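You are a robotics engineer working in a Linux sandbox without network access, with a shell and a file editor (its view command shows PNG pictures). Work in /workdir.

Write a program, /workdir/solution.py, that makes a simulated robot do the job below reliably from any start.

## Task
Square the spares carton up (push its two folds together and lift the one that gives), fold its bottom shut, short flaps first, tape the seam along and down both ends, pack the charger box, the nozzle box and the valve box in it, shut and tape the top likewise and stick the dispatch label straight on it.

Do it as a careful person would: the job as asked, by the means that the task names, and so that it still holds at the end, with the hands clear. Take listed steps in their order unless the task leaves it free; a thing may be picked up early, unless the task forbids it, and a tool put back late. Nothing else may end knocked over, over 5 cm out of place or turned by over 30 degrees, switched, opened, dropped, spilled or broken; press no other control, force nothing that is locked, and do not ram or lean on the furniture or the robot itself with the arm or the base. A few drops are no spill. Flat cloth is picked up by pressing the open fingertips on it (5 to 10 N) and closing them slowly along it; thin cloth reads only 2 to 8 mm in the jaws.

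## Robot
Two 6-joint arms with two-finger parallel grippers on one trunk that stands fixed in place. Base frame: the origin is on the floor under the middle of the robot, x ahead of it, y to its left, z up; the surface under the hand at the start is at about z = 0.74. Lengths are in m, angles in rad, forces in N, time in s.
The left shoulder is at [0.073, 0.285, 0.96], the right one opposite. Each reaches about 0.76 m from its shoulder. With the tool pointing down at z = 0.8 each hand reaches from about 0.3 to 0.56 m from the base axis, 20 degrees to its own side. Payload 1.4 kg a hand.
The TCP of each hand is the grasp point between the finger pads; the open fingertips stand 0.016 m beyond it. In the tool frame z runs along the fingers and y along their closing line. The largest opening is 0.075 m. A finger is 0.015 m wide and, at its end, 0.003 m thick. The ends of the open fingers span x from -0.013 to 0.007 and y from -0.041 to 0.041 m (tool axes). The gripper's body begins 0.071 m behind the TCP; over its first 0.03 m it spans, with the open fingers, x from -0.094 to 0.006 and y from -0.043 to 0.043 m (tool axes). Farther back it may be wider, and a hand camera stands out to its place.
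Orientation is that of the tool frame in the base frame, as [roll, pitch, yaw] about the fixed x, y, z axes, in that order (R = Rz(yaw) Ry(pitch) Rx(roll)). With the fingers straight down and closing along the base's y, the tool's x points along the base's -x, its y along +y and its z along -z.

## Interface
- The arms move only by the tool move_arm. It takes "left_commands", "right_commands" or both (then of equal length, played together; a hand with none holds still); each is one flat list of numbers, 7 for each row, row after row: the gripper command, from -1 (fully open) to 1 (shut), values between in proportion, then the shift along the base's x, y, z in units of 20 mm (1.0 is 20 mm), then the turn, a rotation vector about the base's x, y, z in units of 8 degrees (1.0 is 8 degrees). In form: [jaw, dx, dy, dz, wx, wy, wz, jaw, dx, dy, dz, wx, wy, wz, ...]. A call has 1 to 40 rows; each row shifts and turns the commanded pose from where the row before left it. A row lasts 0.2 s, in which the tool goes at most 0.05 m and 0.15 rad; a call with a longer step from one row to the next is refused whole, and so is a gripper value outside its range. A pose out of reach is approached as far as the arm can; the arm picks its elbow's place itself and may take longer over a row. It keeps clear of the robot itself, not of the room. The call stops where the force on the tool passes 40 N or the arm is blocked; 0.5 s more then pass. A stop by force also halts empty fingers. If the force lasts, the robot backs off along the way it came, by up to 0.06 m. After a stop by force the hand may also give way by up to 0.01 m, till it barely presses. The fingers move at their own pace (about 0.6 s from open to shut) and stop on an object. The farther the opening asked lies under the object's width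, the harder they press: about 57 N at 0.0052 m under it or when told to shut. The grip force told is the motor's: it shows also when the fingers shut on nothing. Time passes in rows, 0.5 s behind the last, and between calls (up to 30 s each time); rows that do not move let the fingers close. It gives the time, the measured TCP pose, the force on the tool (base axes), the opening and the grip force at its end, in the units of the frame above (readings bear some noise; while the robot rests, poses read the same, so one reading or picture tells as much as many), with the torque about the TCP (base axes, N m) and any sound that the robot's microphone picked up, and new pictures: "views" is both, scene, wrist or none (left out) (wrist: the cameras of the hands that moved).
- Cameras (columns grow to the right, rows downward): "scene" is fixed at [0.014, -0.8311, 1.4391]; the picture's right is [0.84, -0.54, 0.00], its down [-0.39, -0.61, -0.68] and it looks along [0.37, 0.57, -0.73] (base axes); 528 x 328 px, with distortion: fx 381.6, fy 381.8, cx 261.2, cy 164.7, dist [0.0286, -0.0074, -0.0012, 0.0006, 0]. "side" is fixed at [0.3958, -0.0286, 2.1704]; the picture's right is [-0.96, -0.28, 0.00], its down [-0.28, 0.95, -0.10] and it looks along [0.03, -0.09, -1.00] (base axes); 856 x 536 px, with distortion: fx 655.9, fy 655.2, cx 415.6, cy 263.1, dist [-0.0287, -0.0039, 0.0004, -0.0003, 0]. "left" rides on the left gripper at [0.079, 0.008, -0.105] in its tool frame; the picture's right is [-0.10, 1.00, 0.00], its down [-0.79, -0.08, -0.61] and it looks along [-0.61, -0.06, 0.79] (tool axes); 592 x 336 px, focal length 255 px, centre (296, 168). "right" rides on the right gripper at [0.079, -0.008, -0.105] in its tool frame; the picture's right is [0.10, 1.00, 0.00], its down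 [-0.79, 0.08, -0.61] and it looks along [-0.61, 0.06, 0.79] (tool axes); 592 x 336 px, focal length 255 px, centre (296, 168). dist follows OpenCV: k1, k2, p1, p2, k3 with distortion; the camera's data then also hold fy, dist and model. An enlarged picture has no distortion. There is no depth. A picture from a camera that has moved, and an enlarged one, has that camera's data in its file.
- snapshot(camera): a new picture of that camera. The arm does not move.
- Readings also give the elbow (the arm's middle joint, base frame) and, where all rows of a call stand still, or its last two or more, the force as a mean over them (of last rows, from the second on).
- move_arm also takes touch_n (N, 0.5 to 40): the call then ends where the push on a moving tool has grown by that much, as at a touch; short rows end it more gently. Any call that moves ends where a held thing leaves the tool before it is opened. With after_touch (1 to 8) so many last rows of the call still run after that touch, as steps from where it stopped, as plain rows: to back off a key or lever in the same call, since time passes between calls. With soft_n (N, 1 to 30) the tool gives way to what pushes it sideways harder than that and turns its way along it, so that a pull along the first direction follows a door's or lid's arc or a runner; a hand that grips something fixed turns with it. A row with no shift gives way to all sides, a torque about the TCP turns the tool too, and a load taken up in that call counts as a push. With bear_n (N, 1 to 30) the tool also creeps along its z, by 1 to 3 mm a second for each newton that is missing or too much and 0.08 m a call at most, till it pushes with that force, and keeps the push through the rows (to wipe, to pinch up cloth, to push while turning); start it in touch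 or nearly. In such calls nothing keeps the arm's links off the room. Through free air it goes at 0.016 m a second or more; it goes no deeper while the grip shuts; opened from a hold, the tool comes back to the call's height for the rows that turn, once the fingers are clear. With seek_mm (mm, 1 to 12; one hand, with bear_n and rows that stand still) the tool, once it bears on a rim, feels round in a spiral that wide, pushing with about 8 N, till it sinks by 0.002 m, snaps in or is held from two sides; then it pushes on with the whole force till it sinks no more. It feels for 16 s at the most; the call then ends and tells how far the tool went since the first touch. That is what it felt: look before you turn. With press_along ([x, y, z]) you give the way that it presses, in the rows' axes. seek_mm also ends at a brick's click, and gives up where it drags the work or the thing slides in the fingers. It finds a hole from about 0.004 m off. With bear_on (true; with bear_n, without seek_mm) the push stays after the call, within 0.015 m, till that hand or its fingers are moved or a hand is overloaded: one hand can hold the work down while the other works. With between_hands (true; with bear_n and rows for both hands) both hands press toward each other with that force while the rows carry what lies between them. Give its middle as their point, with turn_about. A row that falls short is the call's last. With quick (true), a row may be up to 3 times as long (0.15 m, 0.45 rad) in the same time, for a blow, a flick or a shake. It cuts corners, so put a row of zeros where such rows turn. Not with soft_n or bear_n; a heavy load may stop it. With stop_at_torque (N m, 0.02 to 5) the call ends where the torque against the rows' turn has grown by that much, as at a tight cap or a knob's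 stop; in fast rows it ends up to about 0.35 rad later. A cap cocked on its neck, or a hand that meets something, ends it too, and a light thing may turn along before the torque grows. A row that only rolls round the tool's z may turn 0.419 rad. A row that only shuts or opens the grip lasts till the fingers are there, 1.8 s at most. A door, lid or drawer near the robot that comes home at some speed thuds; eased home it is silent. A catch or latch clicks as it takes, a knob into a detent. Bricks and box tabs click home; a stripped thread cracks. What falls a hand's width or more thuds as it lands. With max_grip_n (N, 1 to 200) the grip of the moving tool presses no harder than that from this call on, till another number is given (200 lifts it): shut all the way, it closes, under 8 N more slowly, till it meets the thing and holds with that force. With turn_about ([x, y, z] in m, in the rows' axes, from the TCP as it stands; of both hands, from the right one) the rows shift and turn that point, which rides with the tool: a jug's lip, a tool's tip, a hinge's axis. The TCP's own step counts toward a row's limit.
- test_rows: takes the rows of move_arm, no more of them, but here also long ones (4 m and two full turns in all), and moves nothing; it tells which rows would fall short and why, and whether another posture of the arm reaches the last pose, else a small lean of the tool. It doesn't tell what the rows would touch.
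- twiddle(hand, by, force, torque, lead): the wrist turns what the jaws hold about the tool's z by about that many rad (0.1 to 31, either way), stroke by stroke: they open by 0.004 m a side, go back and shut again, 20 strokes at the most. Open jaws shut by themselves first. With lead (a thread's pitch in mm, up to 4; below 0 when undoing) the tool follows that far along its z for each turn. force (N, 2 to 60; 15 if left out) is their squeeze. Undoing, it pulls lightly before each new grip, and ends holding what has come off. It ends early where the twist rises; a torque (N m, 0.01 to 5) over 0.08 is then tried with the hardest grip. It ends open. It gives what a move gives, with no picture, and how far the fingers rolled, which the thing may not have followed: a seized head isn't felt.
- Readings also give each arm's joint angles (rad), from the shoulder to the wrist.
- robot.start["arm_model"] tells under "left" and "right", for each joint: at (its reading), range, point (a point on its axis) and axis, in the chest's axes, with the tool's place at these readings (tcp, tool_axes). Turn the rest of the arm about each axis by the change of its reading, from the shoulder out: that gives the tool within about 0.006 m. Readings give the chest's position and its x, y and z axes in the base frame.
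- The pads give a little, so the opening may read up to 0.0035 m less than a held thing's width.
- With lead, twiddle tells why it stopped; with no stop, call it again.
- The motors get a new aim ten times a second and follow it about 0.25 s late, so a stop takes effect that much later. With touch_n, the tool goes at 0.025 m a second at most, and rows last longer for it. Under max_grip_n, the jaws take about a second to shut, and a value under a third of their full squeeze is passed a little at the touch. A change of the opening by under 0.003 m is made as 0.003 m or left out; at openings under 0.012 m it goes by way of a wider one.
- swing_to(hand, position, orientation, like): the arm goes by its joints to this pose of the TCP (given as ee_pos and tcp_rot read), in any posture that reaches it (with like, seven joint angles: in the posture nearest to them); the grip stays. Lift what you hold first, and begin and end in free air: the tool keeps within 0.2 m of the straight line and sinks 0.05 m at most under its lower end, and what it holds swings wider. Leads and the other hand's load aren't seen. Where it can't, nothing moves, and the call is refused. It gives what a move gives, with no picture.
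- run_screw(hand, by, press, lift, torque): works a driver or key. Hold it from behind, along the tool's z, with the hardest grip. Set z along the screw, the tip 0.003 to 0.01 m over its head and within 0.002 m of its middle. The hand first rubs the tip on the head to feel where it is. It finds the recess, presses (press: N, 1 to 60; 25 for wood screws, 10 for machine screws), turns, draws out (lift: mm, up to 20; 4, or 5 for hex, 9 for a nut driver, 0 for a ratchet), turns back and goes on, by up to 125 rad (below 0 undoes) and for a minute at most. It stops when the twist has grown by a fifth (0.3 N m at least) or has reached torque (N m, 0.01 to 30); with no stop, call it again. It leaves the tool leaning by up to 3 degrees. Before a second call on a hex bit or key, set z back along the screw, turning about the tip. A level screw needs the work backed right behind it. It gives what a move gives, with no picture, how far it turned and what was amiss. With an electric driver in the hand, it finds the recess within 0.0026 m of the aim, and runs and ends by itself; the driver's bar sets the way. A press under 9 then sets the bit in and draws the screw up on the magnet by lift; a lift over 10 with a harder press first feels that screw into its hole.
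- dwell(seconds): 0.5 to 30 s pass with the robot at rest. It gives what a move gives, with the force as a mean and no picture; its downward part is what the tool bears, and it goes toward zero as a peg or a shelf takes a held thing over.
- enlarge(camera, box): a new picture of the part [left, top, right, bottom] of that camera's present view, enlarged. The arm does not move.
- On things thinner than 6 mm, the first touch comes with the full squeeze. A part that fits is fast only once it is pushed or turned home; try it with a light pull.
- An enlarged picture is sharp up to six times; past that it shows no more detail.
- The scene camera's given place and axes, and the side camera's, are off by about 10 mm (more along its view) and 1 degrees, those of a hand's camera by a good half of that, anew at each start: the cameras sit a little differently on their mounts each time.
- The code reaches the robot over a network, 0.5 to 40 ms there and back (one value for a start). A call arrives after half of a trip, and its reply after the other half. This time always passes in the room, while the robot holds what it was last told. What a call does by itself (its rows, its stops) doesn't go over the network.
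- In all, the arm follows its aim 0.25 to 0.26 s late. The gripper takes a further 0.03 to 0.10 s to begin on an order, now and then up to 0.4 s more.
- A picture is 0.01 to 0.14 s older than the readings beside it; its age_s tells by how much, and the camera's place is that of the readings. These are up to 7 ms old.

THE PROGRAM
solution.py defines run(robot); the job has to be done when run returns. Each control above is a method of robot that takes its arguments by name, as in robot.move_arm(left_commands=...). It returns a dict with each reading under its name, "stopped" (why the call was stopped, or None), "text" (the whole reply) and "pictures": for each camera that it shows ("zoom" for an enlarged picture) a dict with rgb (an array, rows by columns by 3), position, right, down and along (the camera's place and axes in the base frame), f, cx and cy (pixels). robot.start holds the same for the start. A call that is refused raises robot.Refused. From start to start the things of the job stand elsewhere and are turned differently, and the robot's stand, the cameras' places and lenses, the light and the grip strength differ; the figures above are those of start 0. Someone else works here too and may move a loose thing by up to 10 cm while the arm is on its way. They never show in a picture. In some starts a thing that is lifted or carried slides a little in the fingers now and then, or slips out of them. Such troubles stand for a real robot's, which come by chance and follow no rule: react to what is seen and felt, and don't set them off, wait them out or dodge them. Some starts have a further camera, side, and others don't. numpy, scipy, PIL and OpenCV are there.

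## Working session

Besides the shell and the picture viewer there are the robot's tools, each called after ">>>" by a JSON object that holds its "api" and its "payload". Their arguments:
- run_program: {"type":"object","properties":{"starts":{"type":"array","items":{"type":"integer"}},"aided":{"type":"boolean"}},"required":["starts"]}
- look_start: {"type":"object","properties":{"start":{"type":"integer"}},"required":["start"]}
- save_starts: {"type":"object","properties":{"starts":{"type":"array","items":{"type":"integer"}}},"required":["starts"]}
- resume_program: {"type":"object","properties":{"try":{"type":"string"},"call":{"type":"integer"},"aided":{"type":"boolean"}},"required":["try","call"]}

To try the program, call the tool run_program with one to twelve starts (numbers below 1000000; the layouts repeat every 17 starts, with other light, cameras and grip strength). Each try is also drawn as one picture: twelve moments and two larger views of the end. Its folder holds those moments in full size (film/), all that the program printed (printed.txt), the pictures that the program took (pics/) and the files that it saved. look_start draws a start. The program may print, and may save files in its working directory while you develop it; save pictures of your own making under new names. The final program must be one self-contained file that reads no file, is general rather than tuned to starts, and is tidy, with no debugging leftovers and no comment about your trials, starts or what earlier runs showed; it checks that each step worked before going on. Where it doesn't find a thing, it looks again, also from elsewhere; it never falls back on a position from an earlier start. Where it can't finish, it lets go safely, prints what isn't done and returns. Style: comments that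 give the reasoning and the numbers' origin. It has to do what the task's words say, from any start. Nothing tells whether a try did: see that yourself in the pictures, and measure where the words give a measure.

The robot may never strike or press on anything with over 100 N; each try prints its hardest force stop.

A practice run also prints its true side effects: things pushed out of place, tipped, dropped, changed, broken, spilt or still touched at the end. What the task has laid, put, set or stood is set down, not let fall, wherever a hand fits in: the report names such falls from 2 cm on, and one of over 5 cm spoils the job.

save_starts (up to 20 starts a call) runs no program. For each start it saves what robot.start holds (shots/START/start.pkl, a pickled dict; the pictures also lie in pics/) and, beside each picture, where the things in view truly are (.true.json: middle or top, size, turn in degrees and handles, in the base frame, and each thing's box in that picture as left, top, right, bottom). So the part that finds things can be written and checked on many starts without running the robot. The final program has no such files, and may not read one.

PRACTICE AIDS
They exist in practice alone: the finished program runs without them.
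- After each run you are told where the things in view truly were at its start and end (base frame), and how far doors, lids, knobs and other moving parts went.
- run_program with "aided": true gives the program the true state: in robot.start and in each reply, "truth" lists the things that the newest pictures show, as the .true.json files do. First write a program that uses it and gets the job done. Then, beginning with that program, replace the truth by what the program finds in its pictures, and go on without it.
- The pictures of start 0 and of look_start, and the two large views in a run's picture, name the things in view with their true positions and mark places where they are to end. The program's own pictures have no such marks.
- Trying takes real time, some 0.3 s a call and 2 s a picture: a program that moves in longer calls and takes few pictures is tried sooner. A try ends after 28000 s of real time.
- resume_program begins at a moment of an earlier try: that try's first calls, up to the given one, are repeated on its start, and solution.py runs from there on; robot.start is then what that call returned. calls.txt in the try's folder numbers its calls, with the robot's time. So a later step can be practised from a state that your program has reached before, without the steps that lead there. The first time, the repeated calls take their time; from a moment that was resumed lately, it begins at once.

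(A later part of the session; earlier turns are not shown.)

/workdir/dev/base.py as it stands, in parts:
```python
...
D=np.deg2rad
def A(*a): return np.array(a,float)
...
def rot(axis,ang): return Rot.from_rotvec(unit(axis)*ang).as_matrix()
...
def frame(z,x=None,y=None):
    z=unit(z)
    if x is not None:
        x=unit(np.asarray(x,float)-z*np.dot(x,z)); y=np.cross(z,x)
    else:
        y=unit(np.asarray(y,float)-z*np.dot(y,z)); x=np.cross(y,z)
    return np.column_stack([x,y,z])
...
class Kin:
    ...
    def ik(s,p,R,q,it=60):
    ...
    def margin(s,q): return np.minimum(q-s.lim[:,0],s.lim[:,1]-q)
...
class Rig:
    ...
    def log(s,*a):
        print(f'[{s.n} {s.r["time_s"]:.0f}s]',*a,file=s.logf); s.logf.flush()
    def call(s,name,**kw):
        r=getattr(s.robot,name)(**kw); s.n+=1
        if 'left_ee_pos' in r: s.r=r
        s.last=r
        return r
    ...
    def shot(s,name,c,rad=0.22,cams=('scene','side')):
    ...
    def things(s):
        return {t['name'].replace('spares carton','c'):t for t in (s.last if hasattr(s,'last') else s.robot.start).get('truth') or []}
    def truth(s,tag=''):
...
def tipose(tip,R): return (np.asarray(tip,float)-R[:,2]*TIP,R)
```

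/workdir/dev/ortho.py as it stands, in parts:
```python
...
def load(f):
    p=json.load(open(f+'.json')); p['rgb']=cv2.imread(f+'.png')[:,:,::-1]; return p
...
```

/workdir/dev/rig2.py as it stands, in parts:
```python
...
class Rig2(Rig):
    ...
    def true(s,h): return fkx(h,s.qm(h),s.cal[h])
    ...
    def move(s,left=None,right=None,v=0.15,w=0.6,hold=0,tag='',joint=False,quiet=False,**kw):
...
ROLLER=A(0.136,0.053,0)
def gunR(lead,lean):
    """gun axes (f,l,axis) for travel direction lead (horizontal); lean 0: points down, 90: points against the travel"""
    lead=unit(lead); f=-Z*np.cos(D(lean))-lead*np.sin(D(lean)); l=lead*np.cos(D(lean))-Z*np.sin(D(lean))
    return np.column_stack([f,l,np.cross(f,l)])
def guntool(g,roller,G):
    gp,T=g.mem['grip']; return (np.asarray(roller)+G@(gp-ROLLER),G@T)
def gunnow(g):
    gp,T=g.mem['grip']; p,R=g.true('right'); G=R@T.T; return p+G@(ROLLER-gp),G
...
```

>>> {"api": "resume_program", "payload": {"try": "runs/017_start10", "call": 54, "aided": true}}

```text
start 10: the program ran to its end; ended at 135 s after 34 calls; force stops 0; side effects: none; picture: runs/019_start10/film.png
truly, at the start (base frame, m): spares carton middle [0.445, -0.135, 0.742], turned -90.0 degrees; charger box middle [0.581, 0.213, 0.76], turned -68.0 degrees; spares carton inside top [0.4, -0.135, 0.828], turned -90.0 degrees; nozzle box middle [0.454, 0.089, 0.756], turned -167.0 degrees; valve box middle [0.403, 0.227, 0.758], turned -20.0 degrees; dispatch label middle [0.58, 0.07, 0.815], turned -90.0 degrees; spares carton front bottom flap middle [0.351, -0.135, 0.742], turned to 0.0 degrees (shut 90.0, open 0.0); spares carton left bottom flap middle [0.355, -0.1, 0.749], turned to 0.0 degrees (shut 90.0, open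 0.0); spares carton back bottom flap middle [0.351, -0.305, 0.752], turned to 0.0 degrees (shut 90.0, open 0.0); spares carton left wall middle [0.445, -0.1, 0.749], turned to 2.0 degrees (shut 90.0, open 0.0); spares carton back wall middle [0.445, -0.305, 0.752], turned to 178.0 degrees (shut 90.0, open 0.0); spares carton front top flap middle [0.539, -0.135, 0.742], turned to 0.0 degrees (shut 90.0, open 0.0); spares carton left top flap middle [0.535, -0.1, 0.749], turned to 0.0 degrees (shut 90.0, open 0.0); spares carton back top flap middle [0.539, -0.305, 0.752], turned to 0.0 degrees (shut 90.0, open 0.0); label feeder middle [0.606, 0.07, 0.777], turned -90.0 degrees; red tape gun middle [0.479, -0.576, 0.769], turned 10.0 degrees
truly, at the end (base frame, m): spares carton middle [0.444, -0.168, 0.742], turned -94.0 degrees; charger box middle [0.581, 0.213, 0.76], turned -68.0 degrees; nozzle box middle [0.454, 0.089, 0.756], turned -167.0 degrees; valve box middle [0.403, 0.227, 0.758], turned -20.0 degrees; dispatch label middle [0.58, 0.07, 0.815], turned -90.0 degrees; spares carton back wall middle [0.444, -0.173, 0.915], turned to 91.7 degrees (shut 90.0, open 0.0); spares carton back bottom flap middle [0.35, -0.167, 0.915], turned to 0.0 degrees (shut 90.0, open 0.0); spares carton back top flap middle [0.537, -0.179, 0.916], turned to -1.2 degrees (shut 90.0, open 0.0); spares carton right wall middle [0.436, -0.292, 0.829], turned to 88.3 degrees (shut 90.0, open 0.0); spares carton right bottom flap middle [0.346, -0.287, 0.828], turned to -0.9 degrees (shut 90.0, open 0.0); spares carton right top flap middle [0.526, -0.298, 0.828], turned to -0.1 degrees (shut 90.0, open 0.0); spares carton left wall middle [0.452, -0.049, 0.829], turned to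 88.3 degrees (shut 90.0, open 0.0); spares carton left bottom flap middle [0.362, -0.044, 0.829], turned to 1.3 degrees (shut 90.0, open 0.0); spares carton front bottom flap middle [0.35, -0.162, 0.743], turned to 1.3 degrees (shut 90.0, open 0.0); spares carton left top flap middle [0.541, -0.056, 0.829], turned to 1.2 degrees (shut 90.0, open 0.0); spares carton front top flap middle [0.538, -0.174, 0.743], turned to 1.1 degrees (shut 90.0, open 0.0)
truly, parts that move: spares carton front bottom flap turns from 90 (shut) to 0 (open) degrees: 0 at the start, 0 to 3.6 on the way, 1.3 at the end; spares carton left bottom flap turns from 90 (shut) to 0 (open) degrees: 0 at the start, 0 to 1.3 on the way, 1.3 at the end; spares carton back bottom flap turns from 90 (shut) to 0 (open) degrees: 0 at the start, 0 to 0 on the way, 0 at the end; spares carton left wall turns from 90 (shut) to 0 (open) degrees: 2 at the start, 2 to 135 on the way, 88.3 at the end; spares carton back wall turns from 90 (shut) to 0 (open) degrees: 178 at the start, 45 to 178 on the way, 91.7 at the end; spares carton front top flap turns from 90 (shut) to 0 (open) degrees: 0 at the start, 0 to 1.2 on the way, 1.1 at the end; spares carton left top flap turns from 90 (shut) to 0 (open) degrees: 0 at the start, 0 to 5.6 on the way, 1.2 at the end; spares carton back top flap turns from 90 (shut) to 0 (open) degrees: 0 at the start, -2.6 to 0.1 on the way, -1.2 at the end
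```

```bash
cd /workdir; dev/l 3 110 | grep -v ' T '
```

```text
/workdir/runs/019_start10 5
[56 91s] 100 [('c right wall', 103.1)] [[0.453, -0.145, 0.743], -87.0, 1]
[57 92s]  r [ 0.435 -0.245  0.893] err [ 2 -3 -1] deg [-0.6 -0.4 -0.8] F [ 0 -4  4] w0.0 q [-0.06  0.17  2.1  
[58 92s] pre [('c right wall', 103.3)] [[0.453, -0.145, 0.743], -87.0, 1]
[60 95s] left off [('c right wall', 103.7)] [[0.453, -0.141, 0.742], -87.0, 0]
[62 98s]  l [ 0.422 -0.174  0.918] err [-3 -3 -5] deg [ 0.2  1.4 -0.2] F [1 0 5] w0.0 q [0.93 0.72 1.23 0.32 1
[63 98s] left on [('c right wall', 108.5)] [[0.453, -0.141, 0.742], -87.0, 0]
[66 102s] right off [('c back wall', 71.5)] [[0.453, -0.141, 0.742], -87.0, 0]
[67 105s]  l [ 0.421 -0.108  0.881] err [-4 -6 -7] deg [ 0.   1.5 -1.6] F [ 0 -3  3] w0.0 q [ 0.84  0.56  1.64
[68 105s] top [('c back wall', 45.0)] [[0.447, -0.163, 0.746], -92.0, 4]
[71 108s] back [('c back wall', 67.6)] [[0.447, -0.163, 0.742], -92.0, 0]
[72 111s]  l [ 0.442 -0.093  0.876] err [ 16 -28  34] deg [-6.7 -4.5 -2.2] F [ 1 -3  9] w0.0 q [ 0.78  0.53  1
[73 111s] top [('c back wall', 45.0)] [[0.444, -0.168, 0.744], -94.0, 2]
[76 115s] back [('c back wall', 67.2)] [[0.444, -0.168, 0.742], -94.0, 0]
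[78 118s] free [('c back wall', 91.7)] [[0.444, -0.168, 0.742], -94.0, 0]
[79 118s] WARN {'left reach'}
[80 120s] TEXT ['left hand out of reach, approached as far as the arm can: row 7 (row 7: the arm is stretched;
[80 120s]  l [ 0.419 -0.245  0.966] err [ 3 -1 38] deg [-1.8  0.1 -0.4] F [-2  5 -1] w0.0 q [1.   1.1  0.35 0.
[81 125s] STOP stopped in row 21 (left hand): the arm was blocked (hand on something 
[81 125s]  l [ 0.447 -0.112  0.926] err [0 0 0] deg [0. 0. 0.] F [1 0 1] w0.0 q [ 0.79  0.47  1.86 -0.39  1.45
[82 125s] top [('c back wall', 88.7)] [[0.444, -0.168, 0.742], -94.0, 0]
[85 132s] back [('c back wall', 89.0)] [[0.444, -0.168, 0.742], -94.0, 0]
[87 135s] free [('c back wall', 91.7)] [[0.444, -0.168, 0.742], -94.0, 0]
```

```bash
cd /workdir
ls pics; ls runs/009_start10 runs/009_start10/pics | head -60
```

```text
gun.png
layouts.png
scene_a.png
sheet.png
side_a.png
side_b.png
runs/009_start10:
calls.txt
film
film.png
log.txt
pics
printed.txt
shot_010.png
shot_017.png
solution.py
state_1.pkl
state_10.pkl
state_11.pkl
state_12.pkl
state_13.pkl
state_14.pkl
state_15.pkl
state_16.pkl
state_17.pkl
state_2.pkl
state_3.pkl
state_4.pkl
state_5.pkl
state_6.pkl
state_7.pkl
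state_8.pkl
state_9.pkl
truth_10.json
truth_12.json
truth_13.json
truth_14.json
truth_17.json

runs/009_start10/pics:
000_left.json
000_left.png
000_right.json
000_right.png
000_scene.json
000_scene.png
000_side.json
000_side.png
010_zoom.json
010_zoom.png
011_zoom.json
011_zoom.png
012_right.json
012_right.png
019_zoom.json
019_zoom.png
020_zoom.json
020_zoom.png
021_right.json
021_right.png
```

View /workdir/pics/gun.png

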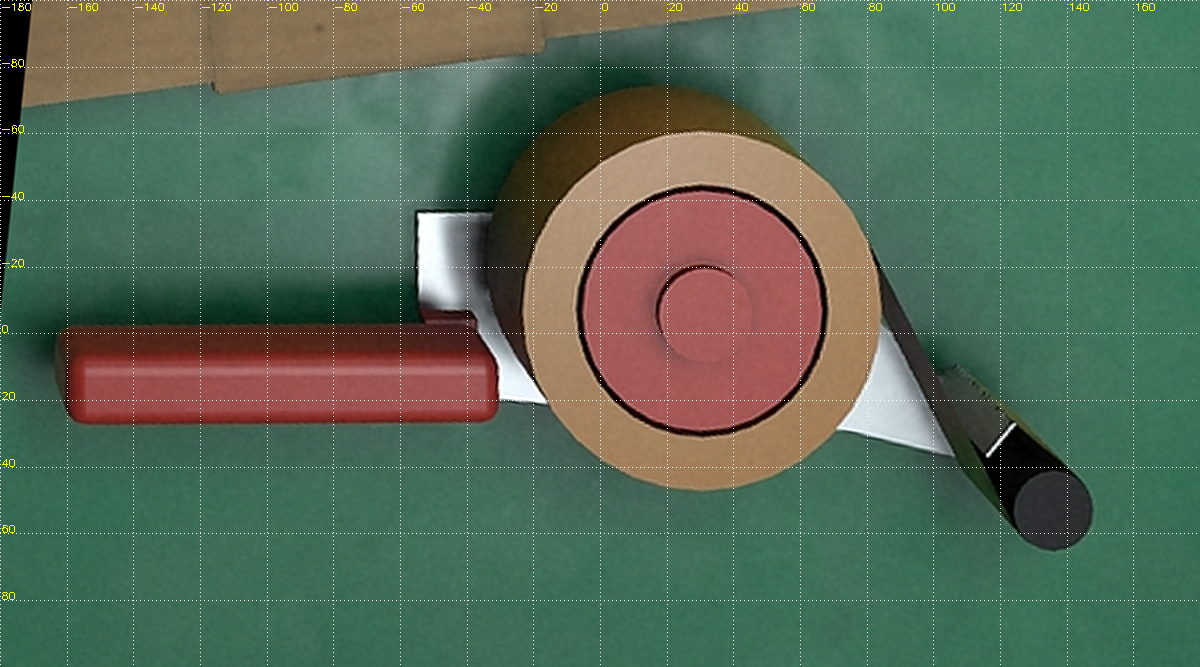

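```bash
cd /workdir; cat > dev/search1.py <<'E'
import sys; sys.path.insert(0,'/workdir/dev')
from rig2 import *
def grip(rev,beta):
    b=D(beta); return frame(A(np.sin(b),0,np.cos(b)),x=X if rev else -X)
def path(H,l0):
    return [(-.136,H-.05,l0),(-.136,H+.01,l0+5),(-.06,H+.012,30),(.06,H+.012,45),(.136,H+.01,55),(.136,H-.05,58),(.15,H-.05,35)]
def score(rev,beta,c,gam,l0,f0=-0.06):
    T=grip(rev,beta); gp=A(f0,.0175,0); lead=A(np.cos(D(gam)),np.sin(D(gam)),0); m=9; worst=None
    for H in(.93,.847):
        for s,h,lam in path(H,l0):
            G=gunR(lead,lam); p=A(c[0],c[1],h)+lead*s+G@(gp-ROLLER); q,sl=kin.ik('right',p,G@T)
            mm=np.r_[kin.margin(q),sl*10]
            if mm.min()<m: m=mm.min(); worst=(int(mm.argmin())+1,H,s)
    return m,worst
for l0 in(10,-30):
  for rev in(0,1):
    for beta in(-25,0,25,45):
        o=[]
        for c in((.36,-.2),(.44,-.2),(.40,-.3)):
            sc=[(score(rev,beta,c,g,l0),g) for g in range(-180,180,10)]
            good=[g for (m,w),g in sc if m>0.1]; (m,w),g=max(sc,key=lambda x:x[0][0])
            o.append(f'{c}: best {g} m{m:.2f} J{w[0]} ok {good[:1]+good[-1:]}')
        print(l0,rev,beta,' | '.join(o))
E
python3 dev/search1.py
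```

```text
10 0 -25 (0.36, -0.2): best 120 m-1.11 J4 ok [] | (0.44, -0.2): best 120 m-0.88 J6 ok [] | (0.4, -0.3): best 100 m-0.97 J4 ok []
10 0 0 (0.36, -0.2): best 90 m-0.91 J6 ok [] | (0.44, -0.2): best 40 m-0.91 J6 ok [] | (0.4, -0.3): best 30 m-0.91 J6 ok []
10 0 25 (0.36, -0.2): best -170 m-0.70 J4 ok [] | (0.44, -0.2): best 170 m-0.37 J2 ok [] | (0.4, -0.3): best 140 m-0.50 J6 ok []
10 0 45 (0.36, -0.2): best -150 m-0.66 J4 ok [] | (0.44, -0.2): best -180 m-0.50 J4 ok [] | (0.4, -0.3): best 150 m-0.51 J4 ok []
10 1 -25 (0.36, -0.2): best 120 m-0.97 J4 ok [] | (0.44, -0.2): best 120 m-0.64 J4 ok [] | (0.4, -0.3): best 100 m-0.85 J4 ok []
10 1 0 (0.36, -0.2): best 110 m0.17 J4 ok [110, 110] | (0.44, -0.2): best 100 m0.35 J3 ok [70, 110] | (0.4, -0.3): best 90 m0.22 J4 ok [80, 90]
10 1 25 (0.36, -0.2): best 140 m0.27 J5 ok [100, 160] | (0.44, -0.2): best 130 m0.46 J5 ok [100, 140] | (0.4, -0.3): best 120 m0.33 J5 ok [80, 130]
10 1 45 (0.36, -0.2): best 150 m0.10 J4 ok [150, 150] | (0.44, -0.2): best 130 m0.37 J5 ok [120, 140] | (0.4, -0.3): best 130 m0.32 J4 ok [120, 140]
-30 0 -25 (0.36, -0.2): best 110 m-0.95 J4 ok [] | (0.44, -0.2): best 100 m-0.72 J4 ok [] | (0.4, -0.3): best 90 m-0.83 J4 ok []
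-30 0 0 (0.36, -0.2): best 90 m-0.65 J6 ok [] | (0.44, -0.2): best 80 m-0.65 J6 ok [] | (0.4, -0.3): best 70 m-0.65 J6 ok []
-30 0 25 (0.36, -0.2): best 150 m-0.82 J6 ok [] | (0.44, -0.2): best 140 m-0.58 J6 ok [] | (0.4, -0.3): best 140 m-0.61 J7 ok []
-30 0 45 (0.36, -0.2): best 120 m-0.74 J6 ok [] | (0.44, -0.2): best 120 m-0.95 J6 ok [] | (0.4, -0.3): best 70 m-0.85 J4 ok []
-30 1 -25 (0.36, -0.2): best 110 m-0.73 J4 ok [] | (0.44, -0.2): best 110 m-0.49 J4 ok [] | (0.4, -0.3): best 90 m-0.67 J4 ok []
-30 1 0 (0.36, -0.2): best 100 m0.19 J4 ok [90, 110] | (0.44, -0.2): best 100 m0.29 J4 ok [80, 110] | (0.4, -0.3): best 90 m0.22 J4 ok [70, 90]
-30 1 25 (0.36, -0.2): best 120 m0.23 J5 ok [100, 130] | (0.44, -0.2): best 110 m0.32 J5 ok [100, 120] | (0.4, -0.3): best 100 m0.26 J5 ok [80, 110]
-30 1 45 (0.36, -0.2): best 120 m-0.35 J4 ok [] | (0.44, -0.2): best 110 m-0.32 J4 ok [] | (0.4, -0.3): best 100 m-0.28 J4 ok []
```

```bash
cd /workdir; cat > dev/t1.py <<'E'
import sys; sys.path.insert(0,'/workdir/dev')
from rig2 import *
for c,yaw in(((.479,-.576),10),((.56,-.49),4)):
  for beta in(-30,0,25):
    o=[]
    for dy in(0,15,30,45):
        a=D(yaw+dy); f=A(np.cos(a),np.sin(a),0); G=np.column_stack([f,np.cross(-Z,f),-Z]); b=D(beta); T=frame(A(np.sin(b),0,np.cos(b)),x=X)
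        q,sl=kin.ik('right',A(*c,.769)+G@A(-.05,.0175,0),G@T); o.append(f'{dy}: J6 {np.degrees(q[5]):.0f} J4 {q[3]:.2f} sl {sl:.3f}')
    print(c,beta,o)
E
python3 dev/t1.py; grep -h -o "red tape gun middle[^;]*" -r runs/*/printed.txt 2>/dev/null | sort | uniq -c | head; python3 - <<'E'
import json,glob
for f in sorted(glob.glob('/workdir/shots/*/pics/*.true.json')):
    t=json.load(open(f))
    for x in (t if isinstance(t,list) else t['things']):
        if 'gun' in x['name']: print(f.split('/')[3],int(f.split('/')[3])%17,x['centre'],x['yaw'])
E
```

```text
(0.479, -0.576) -30 ['0: J6 139 J4 1.80 sl -0.004', '15: J6 124 J4 1.70 sl -0.001', '30: J6 108 J4 1.43 sl 0.005', '45: J6 91 J4 1.20 sl 0.014']
(0.479, -0.576) 0 ['0: J6 127 J4 0.86 sl 0.081', '15: J6 111 J4 0.95 sl 0.058', '30: J6 96 J4 1.06 sl 0.033', '45: J6 81 J4 1.24 sl 0.009']
(0.479, -0.576) 25 ['0: J6 122 J4 0.37 sl 0.137', '15: J6 104 J4 0.65 sl 0.087', '30: J6 88 J4 0.99 sl 0.036', '45: J6 73 J4 1.48 sl -0.012']
(0.56, -0.49) -30 ['0: J6 156 J4 1.88 sl -0.037', '15: J6 142 J4 1.82 sl -0.037', '30: J6 128 J4 1.72 sl -0.035', '45: J6 112 J4 1.60 sl -0.029']
(0.56, -0.49) 0 ['0: J6 148 J4 0.89 sl 0.073', '15: J6 131 J4 0.96 sl 0.054', '30: J6 115 J4 1.07 sl 0.031', '45: J6 100 J4 1.26 sl 0.006']
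(0.56, -0.49) 25 ['0: J6 146 J4 0.18 sl 0.157', '15: J6 128 J4 0.40 sl 0.116', '30: J6 110 J4 0.69 sl 0.068', '45: J6 93 J4 1.07 sl 0.018']
10 10 [0.479, -0.576, 0.769] 10.0
10 10 [0.479, -0.576, 0.769] 10.0
10 10 [0.479, -0.576, 0.769] 10.0
10 10 [0.479, -0.576, 0.769] 10.0
16 16 [0.557, -0.485, 0.769] 4.0
16 16 [0.557, -0.485, 0.769] 4.0
16 16 [0.557, -0.485, 0.769] 4.0
16 16 [0.557, -0.485, 0.769] 4.0
```

```bash
cd /workdir; cat >> dev/rig2.py <<'E'
def pickrev(g,c,yaw,beta=15,f0=-0.048,turn=15):
    h='right'
    def GG(a): f=A(np.cos(D(a)),np.sin(D(a)),0); return np.column_stack([f,np.cross(-Z,f),-Z])
    gp=A(f0,0.0175,0.002); b=D(beta); T=frame(A(np.sin(b),0,np.cos(b)),x=X)
    g.mem['grip']=(gp,T); p=np.array(c)+GG(yaw)@gp; R=GG(yaw+turn)@T; g.mem['gunhome']=(p,R)
    g.move(right=(p-R[:,2]*0.1,R,-0.7,np.zeros(3)),joint=True,v=0.2,quiet=True)
    g.move(right=(p-R[:,2]*0.03,R),quiet=True); g.move(right=(p,R),v=0.05)
    g.move(right=(p,R,1),hold=5)
    g.load[h]=(0.55,T.T@(A(0.015,0,0)-gp)); g.fpt[h]=T.T@(ROLLER-gp)
    g.move(right=(p+Z*0.12,R),v=0.08)
def gshow(g,tag=''):
    r,G=gunnow(g); t=g.things().get('red tape gun')
    g.log(tag,'roller',r,'axis',G[:,2],'lean %.0f'%np.degrees(np.arctan2(-G[2,1],-G[2,0])),'F',np.round(g.r['right_ft_force']).astype(int),'w%.1f'%(g.r['right_gripper_width']*1e3),'' if t is None else ('dtruth',np.round((np.array(t['centre'])-(r-G@ROLLER))*1e3)))
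E
cat > solution.py <<'E'
import sys; sys.path.insert(0,'/workdir/dev')
from rig2 import *
def run(robot):
    g=Rig2(robot,10,'/workdir/runs/019_start10/state_87.pkl')
    pickrev(g,(0.479,-0.576,0.769),10)
    c=A(0.444,-0.168,0.917); lead=A(np.cos(D(86)),np.sin(D(86)),0); a=np.cross(lead,Z)
    RL=frame(-lead*0.75+a*0.25-Z*0.6,y=a); RL=RL if RL[2,0]<0 else RL@np.diag([-1,-1,1])
    g.move(left=(*tipose(c+lead*0.09+Z*0.03,RL),1,np.zeros(3)),quiet=True)
    g.move(left=(*tipose(c+lead*0.09,RL),1,-Z*12),v=0.04)
    def P(s,h,lam,F=None): return (*guntool(g,c+lead*s+Z*h,gunR(lead,lam)),None,F)
    g.move(right=P(-0.24,0.03,-20),joint=True,v=0.2); 
    g.move(right=P(-0.16,-0.06,-20),v=0.08); g.shot('near',c-lead*.1+Z*0.03,0.2); gshow(g)
    g.move(right=P(-0.138,-0.06,-20,lead*5),v=0.03,hold=3); g.shot('press',c-lead*.1+Z*0.03,0.2); gshow(g)
    g.move(right=[P(-0.138,-0.0,-10,lead*5),P(-0.134,0.008,-5,lead*3-Z*3),P(-0.12,0.012,0,-Z*6),P(-0.08,0.012,15,-Z*8)],v=0.04); g.shot('corner',c-lead*.1+Z*0.03,0.2); gshow(g)
    g.move(right=[P(-0.0,0.012,25,-Z*8)],v=0.04); g.shot('mid',c-lead*.05+Z*0.03,0.2); gshow(g)
    g.move(right=[P(-0.0,0.05,25,-Z*0)],v=0.04); g.shot('lift',c-lead*.05+Z*0.03,0.2); gshow(g)
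E
```

```text
(no output)
```

>>> {"api": "resume_program", "payload": {"try": "runs/019_start10", "call": 87, "aided": true}}

```text
start 10: the program crashed; ended at 135 s after 0 calls; force stops 0; side effects: none; picture: runs/020_start10/film.png
truly, at the start (base frame, m): spares carton middle [0.445, -0.135, 0.742], turned -90.0 degrees; charger box middle [0.581, 0.213, 0.76], turned -68.0 degrees; spares carton inside top [0.4, -0.135, 0.828], turned -90.0 degrees; nozzle box middle [0.454, 0.089, 0.756], turned -167.0 degrees; valve box middle [0.403, 0.227, 0.758], turned -20.0 degrees; dispatch label middle [0.58, 0.07, 0.815], turned -90.0 degrees; spares carton front bottom flap middle [0.351, -0.135, 0.742], turned to 0.0 degrees (shut 90.0, open 0.0); spares carton left bottom flap middle [0.355, -0.1, 0.749], turned to 0.0 degrees (shut 90.0, open 0.0); spares carton back bottom flap middle [0.351, -0.305, 0.752], turned to 0.0 degrees (shut 90.0, open 0.0); spares carton left wall middle [0.445, -0.1, 0.749], turned to 2.0 degrees (shut 90.0, open 0.0); spares carton back wall middle [0.445, -0.305, 0.752], turned to 178.0 degrees (shut 90.0, open 0.0); spares carton front top flap middle [0.539, -0.135, 0.742], turned to 0.0 degrees (shut 90.0, open 0.0); spares carton left top flap middle [0.535, -0.1, 0.749], turned to 0.0 degrees (shut 90.0, open 0.0); spares carton back top flap middle [0.539, -0.305, 0.752], turned to 0.0 degrees (shut 90.0, open 0.0); label feeder middle [0.606, 0.07, 0.777], turned -90.0 degrees; red tape gun middle [0.479, -0.576, 0.769], turned 10.0 degrees
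truly, at the end (base frame, m): spares carton middle [0.444, -0.168, 0.742], turned -94.0 degrees; charger box middle [0.581, 0.213, 0.76], turned -68.0 degrees; nozzle box middle [0.454, 0.089, 0.756], turned -167.0 degrees; valve box middle [0.403, 0.227, 0.758], turned -20.0 degrees; dispatch label middle [0.58, 0.07, 0.815], turned -90.0 degrees; spares carton back wall middle [0.444, -0.173, 0.915], turned to 91.7 degrees (shut 90.0, open 0.0); spares carton back bottom flap middle [0.35, -0.167, 0.915], turned to 0.0 degrees (shut 90.0, open 0.0); spares carton back top flap middle [0.537, -0.179, 0.916], turned to -1.2 degrees (shut 90.0, open 0.0); spares carton right wall middle [0.436, -0.292, 0.829], turned to 88.3 degrees (shut 90.0, open 0.0); spares carton right bottom flap middle [0.346, -0.287, 0.828], turned to -0.9 degrees (shut 90.0, open 0.0); spares carton right top flap middle [0.526, -0.298, 0.828], turned to -0.1 degrees (shut 90.0, open 0.0); spares carton left wall middle [0.452, -0.049, 0.829], turned to 88.3 degrees (shut 90.0, open 0.0); spares carton left bottom flap middle [0.362, -0.044, 0.829], turned to 1.3 degrees (shut 90.0, open 0.0); spares carton front bottom flap middle [0.35, -0.162, 0.743], turned to 1.3 degrees (shut 90.0, open 0.0); spares carton left top flap middle [0.541, -0.056, 0.829], turned to 1.2 degrees (shut 90.0, open 0.0); spares carton front top flap middle [0.538, -0.174, 0.743], turned to 1.1 degrees (shut 90.0, open 0.0)
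truly, parts that move: spares carton front bottom flap turns from 90 (shut) to 0 (open) degrees: 0 at the start, 0 to 3.6 on the way, 1.3 at the end; spares carton left bottom flap turns from 90 (shut) to 0 (open) degrees: 0 at the start, 0 to 1.3 on the way, 1.3 at the end; spares carton back bottom flap turns from 90 (shut) to 0 (open) degrees: 0 at the start, 0 to 0 on the way, 0 at the end; spares carton left wall turns from 90 (shut) to 0 (open) degrees: 2 at the start, 2 to 135 on the way, 88.3 at the end; spares carton back wall turns from 90 (shut) to 0 (open) degrees: 178 at the start, 45 to 178 on the way, 91.7 at the end; spares carton front top flap turns from 90 (shut) to 0 (open) degrees: 0 at the start, 0 to 1.2 on the way, 1.1 at the end; spares carton left top flap turns from 90 (shut) to 0 (open) degrees: 0 at the start, 0 to 5.6 on the way, 1.2 at the end; spares carton back top flap turns from 90 (shut) to 0 (open) degrees: 0 at the start, -2.6 to 0.1 on the way, -1.2 at the end
Traceback (most recent call last):
  File "solution.py", line 4, in run
    g=Rig2(robot,10,'/workdir/runs/019_start10/state_87.pkl')
  File "/workdir/dev/rig2.py", line 20, in __init__
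    Rig.__init__(s,robot,state)
    ~~~~~~~~~~~~^^^^^^^^^^^^^^^
  File "/workdir/dev/base.py", line 67, in __init__
    st=pickle.load(open(state,'rb')); s.__dict__.update(st)
                   ~~~~^^^^^^^^^^^^
FileNotFoundError: [Errno 2] No such file or directory: '/workdir/runs/019_start10/state_87.pkl'
```

```bash
cd /workdir; dev/l 2 150
```

```text
/workdir/runs/020_start10 0
```

View /workdir/pics/sheet.png

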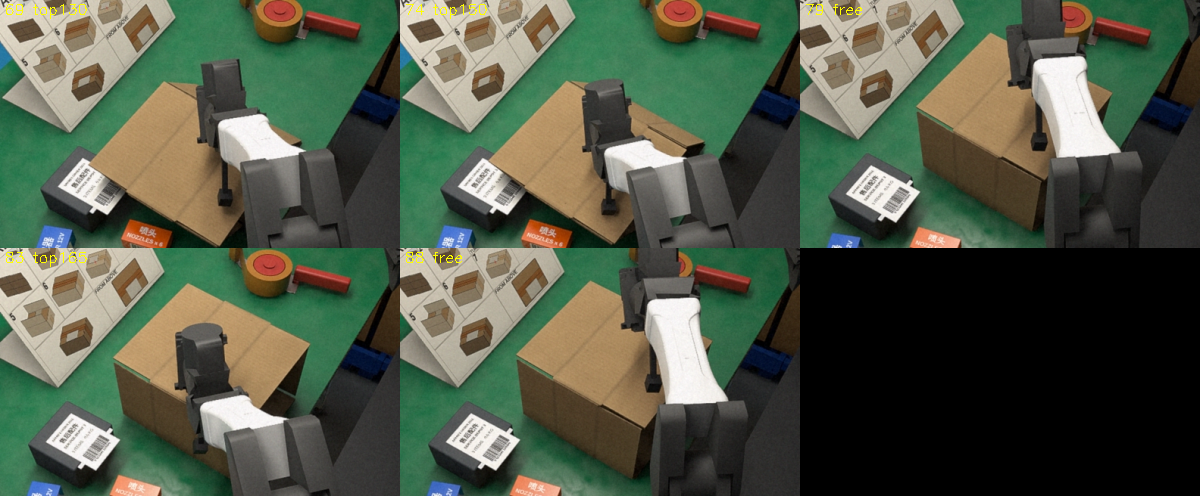

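```bash
cd /workdir; sed -i 's/state_87/state_88/' solution.py; ls runs/019_start10/state_8*; sed -i 's/        s.last=r$/        s.last=r\n        if name in("snapshot","dwell") and hasattr(s,"des"): s.save()/' dev/base.py
```

```text
runs/019_start10/state_80.pkl
runs/019_start10/state_81.pkl
runs/019_start10/state_83.pkl
runs/019_start10/state_84.pkl
runs/019_start10/state_86.pkl
runs/019_start10/state_88.pkl
```

>>> {"api": "resume_program", "payload": {"try": "runs/019_start10", "call": 88, "aided": true}}

```text
start 10: the program ran to its end; ended at 169 s after 23 calls; force stops 0; side effects: spares gun is still touched; picture: runs/021_start10/film.png
truly, at the start (base frame, m): spares carton middle [0.445, -0.135, 0.742], turned -90.0 degrees; charger box middle [0.581, 0.213, 0.76], turned -68.0 degrees; spares carton inside top [0.4, -0.135, 0.828], turned -90.0 degrees; nozzle box middle [0.454, 0.089, 0.756], turned -167.0 degrees; valve box middle [0.403, 0.227, 0.758], turned -20.0 degrees; dispatch label middle [0.58, 0.07, 0.815], turned -90.0 degrees; spares carton front bottom flap middle [0.351, -0.135, 0.742], turned to 0.0 degrees (shut 90.0, open 0.0); spares carton left bottom flap middle [0.355, -0.1, 0.749], turned to 0.0 degrees (shut 90.0, open 0.0); spares carton back bottom flap middle [0.351, -0.305, 0.752], turned to 0.0 degrees (shut 90.0, open 0.0); spares carton left wall middle [0.445, -0.1, 0.749], turned to 2.0 degrees (shut 90.0, open 0.0); spares carton back wall middle [0.445, -0.305, 0.752], turned to 178.0 degrees (shut 90.0, open 0.0); spares carton front top flap middle [0.539, -0.135, 0.742], turned to 0.0 degrees (shut 90.0, open 0.0); spares carton left top flap middle [0.535, -0.1, 0.749], turned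 to 0.0 degrees (shut 90.0, open 0.0); spares carton back top flap middle [0.539, -0.305, 0.752], turned to 0.0 degrees (shut 90.0, open 0.0); label feeder middle [0.606, 0.07, 0.777], turned -90.0 degrees; red tape gun middle [0.479, -0.576, 0.769], turned 10.0 degrees
truly, at the end (base frame, m): spares carton middle [0.458, -0.16, 0.742], turned -87.0 degrees; charger box middle [0.581, 0.213, 0.76], turned -68.0 degrees; spares carton inside top [0.413, -0.162, 0.828], turned -87.0 degrees; nozzle box middle [0.454, 0.089, 0.756], turned -167.0 degrees; valve box middle [0.403, 0.227, 0.758], turned -20.0 degrees; dispatch label middle [0.58, 0.07, 0.815], turned -90.0 degrees; red tape gun middle [0.456, -0.14, 1.108], turned -92.0 degrees; spares carton left bottom flap middle [0.365, -0.102, 0.806], turned to 1.2 degrees (shut 90.0, open 0.0); spares carton left wall middle [0.455, -0.097, 0.807], turned to 46.7 degrees (shut 90.0, open 0.0); spares carton left top flap middle [0.544, -0.093, 0.806], turned to 1.1 degrees (shut 90.0, open 0.0); spares carton front bottom flap middle [0.364, -0.165, 0.742], turned to 0.9 degrees (shut 90.0, open 0.0); spares carton front top flap middle [0.552, -0.155, 0.742], turned to 0.9 degrees (shut 90.0, open 0.0); label feeder middle [0.606, 0.07, 0.777], turned -90.0 degrees; spares carton back wall middle [0.464, -0.276, 0.869], turned to 133.3 degrees (shut 90.0, open 0.0); spares carton back bottom flap middle [0.37, -0.281, 0.869], turned to 0.1 degrees (shut 90.0, open 0.0); spares carton back top flap middle [0.558, -0.271, 0.87], turned to -1.2 degrees (shut 90.0, open 0.0)
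truly, parts that move: spares carton front bottom flap turns from 90 (shut) to 0 (open) degrees: 0 at the start, 0 to 1.3 on the way, 0.9 at the end; spares carton left bottom flap turns from 90 (shut) to 0 (open) degrees: 0 at the start, 0 to 1.3 on the way, 1.2 at the end; spares carton back bottom flap turns from 90 (shut) to 0 (open) degrees: 0 at the start, 0 to 0.1 on the way, 0.1 at the end; spares carton left wall turns from 90 (shut) to 0 (open) degrees: 2 at the start, 2 to 88.7 on the way, 46.7 at the end; spares carton back wall turns from 90 (shut) to 0 (open) degrees: 178 at the start, 91.3 to 178 on the way, 133.3 at the end; spares carton front top flap turns from 90 (shut) to 0 (open) degrees: 0 at the start, 0 to 1.1 on the way, 0.9 at the end; spares carton left top flap turns from 90 (shut) to 0 (open) degrees: 0 at the start, 0 to 1.2 on the way, 1.1 at the end; spares carton back top flap turns from 90 (shut) to 0 (open) degrees: 0 at the start, -1.2 to 0 on the way, -1.2 at the end
```

```bash
cd /workdir; dev/l 2 150
```

```text
/workdir/runs/021_start10 5
[91 142s]  r [ 0.438 -0.592  0.768] err [ 3 10  1] deg [-2.1 -1.  -0.1] F [0 0 1] w63.5 q [-0.84  0.84  1.58  0.56  1.35  1.89]
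[92 143s]  r [ 0.444 -0.598  0.77 ] err [9 4 3] deg [-3.3 -2.4 -1. ] F [-1 -2  4] w22.0 q [-0.84  0.84  1.58  0.53  1.35  1.9 ]
[93 146s]  r [ 0.441 -0.592  0.883] err [ 6 10 -4] deg [-1.7 -1.3 -1.1] F [ 0 -1 -7] w22.0 q [-0.83  0.66  1.42  0.91  1.34  1.91]
[95 149s]  l [ 0.404 -0.025  0.844] err [-43  41 -82] deg [12.6 13.5  1.5] F [0 0 1] w0.0 q [ 0.65  0.56  1.7   0.35  1.08 -0.68]
[96 154s]  r [ 0.429 -0.496  1.114] err [6 7 6] deg [-0.6 -2.   1.9] F [ 2 -3 -2] w22.0 q [-0.8  -0.14  1.97  0.03  0.75  0.11]
[97 156s]  r [ 0.433 -0.416  1.022] err [5 8 5] deg [-0.3 -1.4  2.3] F [ 3 -3 -3] w22.0 q [-0.58 -0.26  2.44 -0.37  0.96  0.2 ]
[99 156s] T near c:[0.444, -0.168, 0.742] y-94 t0 lbf:1.3 lw:81.5 red tape gun:[0.431, -0.421, 0.974] y83 t91 ltf:1.2 fbf:1.3 bbf:0.0 bw:98.5 rw:81.5 
[99 156s]  roller [ 0.438 -0.32   0.861] axis [ 0.999 -0.03   0.024] lean -20 F [ 3 -3 -3] w22.0 ('dtruth', array([-1., -5.,  3.]))
[100 158s]  r [ 0.438 -0.391  1.026] err [ 8 11  9] deg [-0.1 -3.1  2.8] F [ 3 -9 -3] w22.0 q [-0.5  -0.29  2.48 -0.43  1.03  0.25]
[102 158s] T press c:[0.451, -0.164, 0.742] y-90 t0 lbf:1.3 lw:88.7 red tape gun:[0.438, -0.398, 0.979] y79 t93 ltf:1.2 bw:91.3 bbf:0.0 fbf:1.2 btf:-1
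[102 158s]  roller [ 0.447 -0.295  0.866] axis [ 0.998 -0.021  0.054] lean -20 F [ 3 -9 -3] w22.0 ('dtruth', array([-1., -7.,  4.]))
[103 164s]  r [ 0.432 -0.227  1.064] err [-10   8 -52] deg [-2.8 10.3  3.9] F [-2 -3 -7] w22.0 q [ 0.4  -0.32  2.14  0.19  2.03 -0.1 ]
[105 164s] T corner c:[0.458, -0.16, 0.742] y-87 t0 red tape gun:[0.423, -0.257, 1.028] y-118 t80 lbf:1.2 lw:44.4 ltf:1.1 fbf:0.9 bw:135.6 bbf:0.1 ftf
[105 164s]  roller [ 0.397 -0.25   0.881] axis [ 0.984 -0.007 -0.177] lean 18 F [-2 -3 -7] w22.0 ('dtruth', array([0., 1., 3.]))
[106 168s]  r [ 0.445 -0.111  1.069] err [ -4  12 -41] deg [-3.2  7.8  4.1] F [-3 -4 -6] w22.0 q [ 0.76 -0.    1.88  0.2   2.39 -0.08]
[108 168s] T mid c:[0.458, -0.16, 0.742] y-87 t0 red tape gun:[0.44, -0.146, 1.039] y-102 t83 lbf:1.2 lw:46.7 ltf:1.1 fbf:0.9 ftf:0.9 bw:133.3 bbf:0.1
[108 168s]  roller [ 0.419 -0.168  0.893] axis [ 0.991 -0.002 -0.134] lean 29 F [-3 -4 -6] w22.0 ('dtruth', array([1., 3., 3.]))
[109 169s]  r [ 0.458 -0.108  1.142] err [ 9 15 -7] deg [-0.1  0.8  2.6] F [ 0 -1 -7] w22.0 q [ 0.76 -0.    1.7   0.23  2.43 -0.12]
[111 169s] T lift c:[0.458, -0.16, 0.742] y-87 t0 red tape gun:[0.456, -0.14, 1.108] y-91 t90 lbf:1.2 lw:46.7 ltf:1.1 fbf:0.9 ftf:0.9 bw:133.3 bbf:0.1
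[111 169s]  roller [ 0.453 -0.154  0.96 ] axis [ 1.    -0.024 -0.014] lean 25 F [ 0 -1 -7] w22.0 ('dtruth', array([1., 4., 2.]))
```

View /workdir/pics/sheet.png

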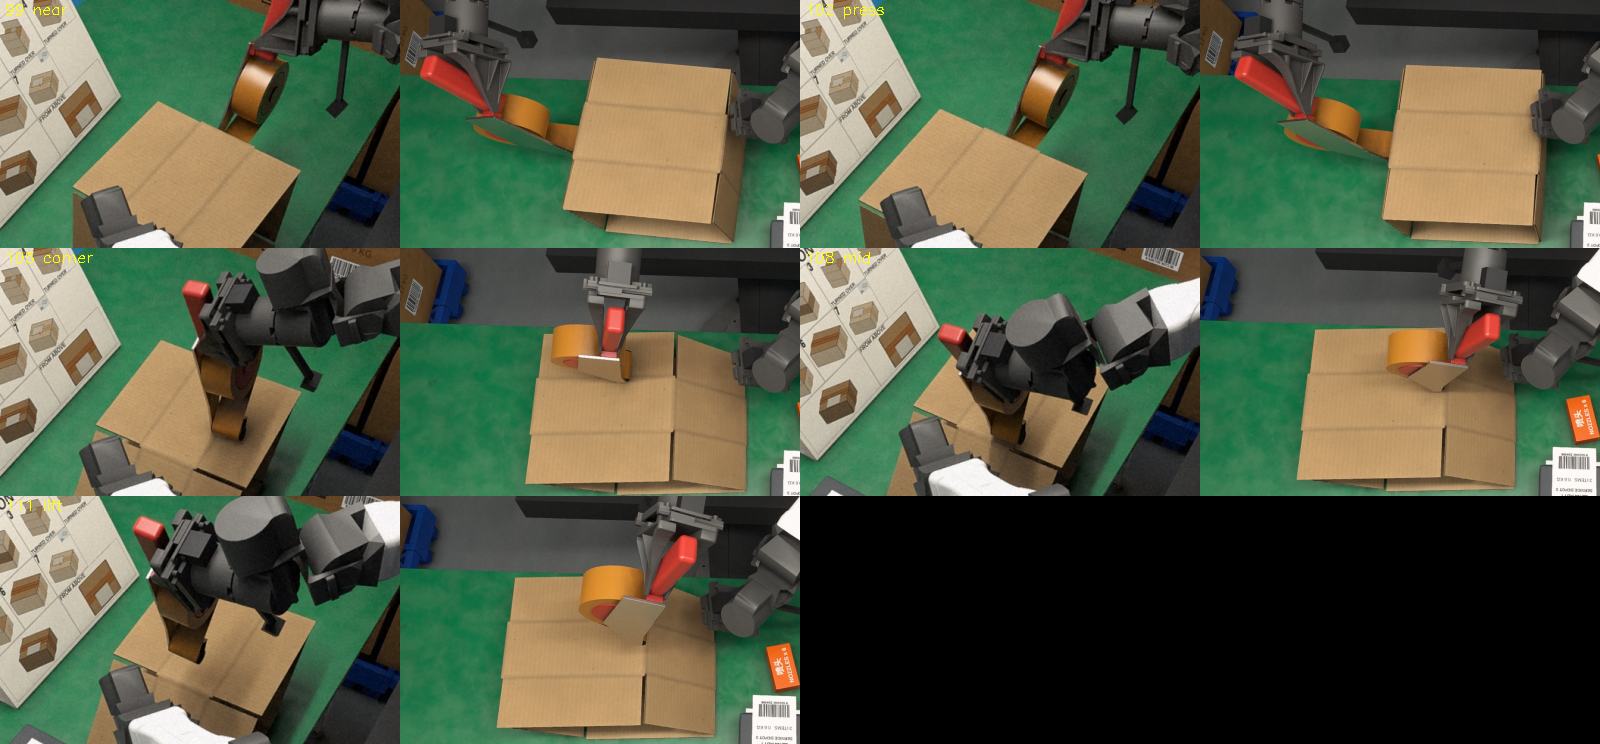

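```bash
cd /workdir
cat > dev/search2.py <<'E'
import sys; sys.path.insert(0,'/workdir/dev')
from rig2 import *
def pose(h,C,gam,inw,side,n,half=0.1235):
    lead=A(np.cos(D(gam)),np.sin(D(gam)),0); w=np.cross(lead,Z); i=lead if h=='right' else -lead
    nn=w*np.cos(D(n))-Z*np.sin(D(n)); z=i*np.sin(D(inw))+nn*np.cos(D(inw)); R=frame(z,x=i*side)
    return tipose(C-i*half,R)
if __name__=='__main__':
  for gam in(75,90,105):
    for c in((.38,-.17),(.44,-.17),(.44,-.24),(.5,-.2)):
        o=[]
        for h in('left','right'):
            best=[]
            for side,inws in((1,(40,50,60,70,80)),(-1,(55,65,75,85))):
                b=(-9,)
                for inw in inws:
                    for n0 in(-10,0,10,20,30):
                        m=9
                        for t,z in((0,.84),(.3,.9),(.6,.92),(1,.9)):
                            q,sl=kin.ik(h,*pose(h,A(*c,z),gam,inw,side,n0+90*t)); mm=np.r_[kin.margin(q),sl*10]
                            if mm.min()<m: m=mm.min(); j=mm.argmin()+1
                        if m>b[0]: b=(m,inw,n0,j)
                best.append('s%d m%.2f in%d n%d J%d'%(side,*b))
            o.append(h[0]+': '+' / '.join(best))
        print(gam,c,' | '.join(o))
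E
python3 dev/search2.py
```

```text
75 (0.38, -0.17) l: s1 m0.22 in50 n20 J6 / s-1 m0.19 in75 n30 J5 | r: s1 m0.23 in50 n20 J4 / s-1 m-0.03 in55 n30 J4
75 (0.44, -0.17) l: s1 m0.28 in60 n10 J6 / s-1 m0.19 in75 n10 J4 | r: s1 m0.18 in50 n20 J4 / s-1 m0.02 in65 n20 J4
75 (0.44, -0.24) l: s1 m0.10 in50 n0 J6 / s-1 m0.28 in75 n10 J4 | r: s1 m0.12 in50 n10 J4 / s-1 m-0.13 in55 n10 J6
75 (0.5, -0.2) l: s1 m0.13 in70 n-10 J7 / s-1 m0.14 in75 n-10 J4 | r: s1 m0.13 in60 n10 J4 / s-1 m-0.00 in65 n10 J4
90 (0.38, -0.17) l: s1 m-0.17 in40 n30 J6 / s-1 m0.25 in55 n30 J4 | r: s1 m0.12 in40 n10 J4 / s-1 m-0.61 in55 n30 J6
90 (0.44, -0.17) l: s1 m-0.09 in40 n30 J6 / s-1 m0.31 in55 n30 J7 | r: s1 m0.04 in40 n10 J4 / s-1 m-0.26 in55 n10 J6
90 (0.44, -0.24) l: s1 m-0.24 in40 n-10 J4 / s-1 m0.39 in65 n30 J4 | r: s1 m-0.11 in50 n0 J4 / s-1 m-0.82 in55 n10 J6
90 (0.5, -0.2) l: s1 m-0.10 in40 n0 J6 / s-1 m0.32 in75 n30 J5 | r: s1 m-0.09 in40 n0 J4 / s-1 m-0.26 in55 n0 J6
105 (0.38, -0.17) l: s1 m-0.58 in40 n0 J6 / s-1 m0.26 in55 n30 J4 | r: s1 m-0.11 in40 n10 J4 / s-1 m-0.77 in75 n0 J6
105 (0.44, -0.17) l: s1 m-0.49 in40 n0 J6 / s-1 m0.34 in55 n30 J4 | r: s1 m-0.16 in40 n0 J4 / s-1 m-0.88 in55 n20 J6
105 (0.44, -0.24) l: s1 m-0.56 in40 n-10 J6 / s-1 m0.51 in55 n30 J4 | r: s1 m-0.51 in40 n0 J4 / s-1 m-0.89 in55 n10 J6
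105 (0.5, -0.2) l: s1 m-0.42 in40 n-10 J6 / s-1 m0.51 in55 n30 J4 | r: s1 m-0.44 in40 n0 J7 / s-1 m-0.87 in65 n10 J6
```

```bash
cd /workdir; cat >> dev/rig2.py <<'E'
def lead_of(gam): return A(np.cos(D(gam)),np.sin(D(gam)),0)
PALM={'left':(60,-1,20),'right':(45,1,12)}
def palm(h,C,gam,t,half=0.1235,F=0,jaw=-1):
    inw,side,n0=PALM[h]; lead=lead_of(gam); w=np.cross(lead,Z); i=lead if h=='right' else -lead
    n=D(n0+t); z=i*np.sin(D(inw))+(w*np.cos(n)-Z*np.sin(n))*np.cos(D(inw)); R=frame(z,x=i*side)
    edge=(0.007 if side>0 else -0.013)
    return (*tipose(C-i*half-R[:,0]*edge,R),jaw,i*F)
def cstate(g,tag=''):
    g.call('snapshot',camera='side'); g.truth(tag)
E
cat > solution.py <<'E'
import sys; sys.path.insert(0,'/workdir/dev')
from rig2 import *
def run(robot):
    g=Rig2(robot,10,'/workdir/runs/019_start10/state_88.pkl')
    def both(L,**kw): g.move(left=[palm('left',*a) for a in L],right=[palm('right',*a) for a in L],**kw)
    C=A(0.444,-0.170,0.827); gam=86; o=Z*0.02
    p,R=g.des['left']; g.move(left=(p+A(0,0.1,0.03),R),quiet=True)
    both([(C+o+Z*0.1,gam,0,0.17)],joint=True,v=0.2)
    both([(C+o,gam,0,0.15)],v=0.1)
    both([(C+o,gam,0,0.1235,0),(C+o,gam,0,0.122,5)],v=0.04); g.shot('grip',C,0.25)
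    def st(t,x,gm): 
        w=np.cross(lead_of(gm),Z); hz=0.138*np.sin(D(t))+0.087*np.cos(D(t))
        return (A(x,-0.18,0.74+hz+0.025)+rot(lead_of(gm),D(t))@o,gm,t,0.122,5)
    both([st(0,0.43,80),st(20,0.42,72),st(45,0.42,70)],v=0.08,w=0.4); g.shot('45',C,0.25)
    both([st(70,0.42,70),st(90,0.42,70)],v=0.08,w=0.4); g.shot('90',C,0.25)
    a=st(90,0.42,70); C2=a[0]-Z*0.027
    both([(C2,*a[1:])],v=0.04); cstate(g)
    both([(C2,70,90,0.1235,0),(C2,70,90,0.17,0)],v=0.04); g.shot('stand',C2,0.25)
E
```

```text
(no output)
```

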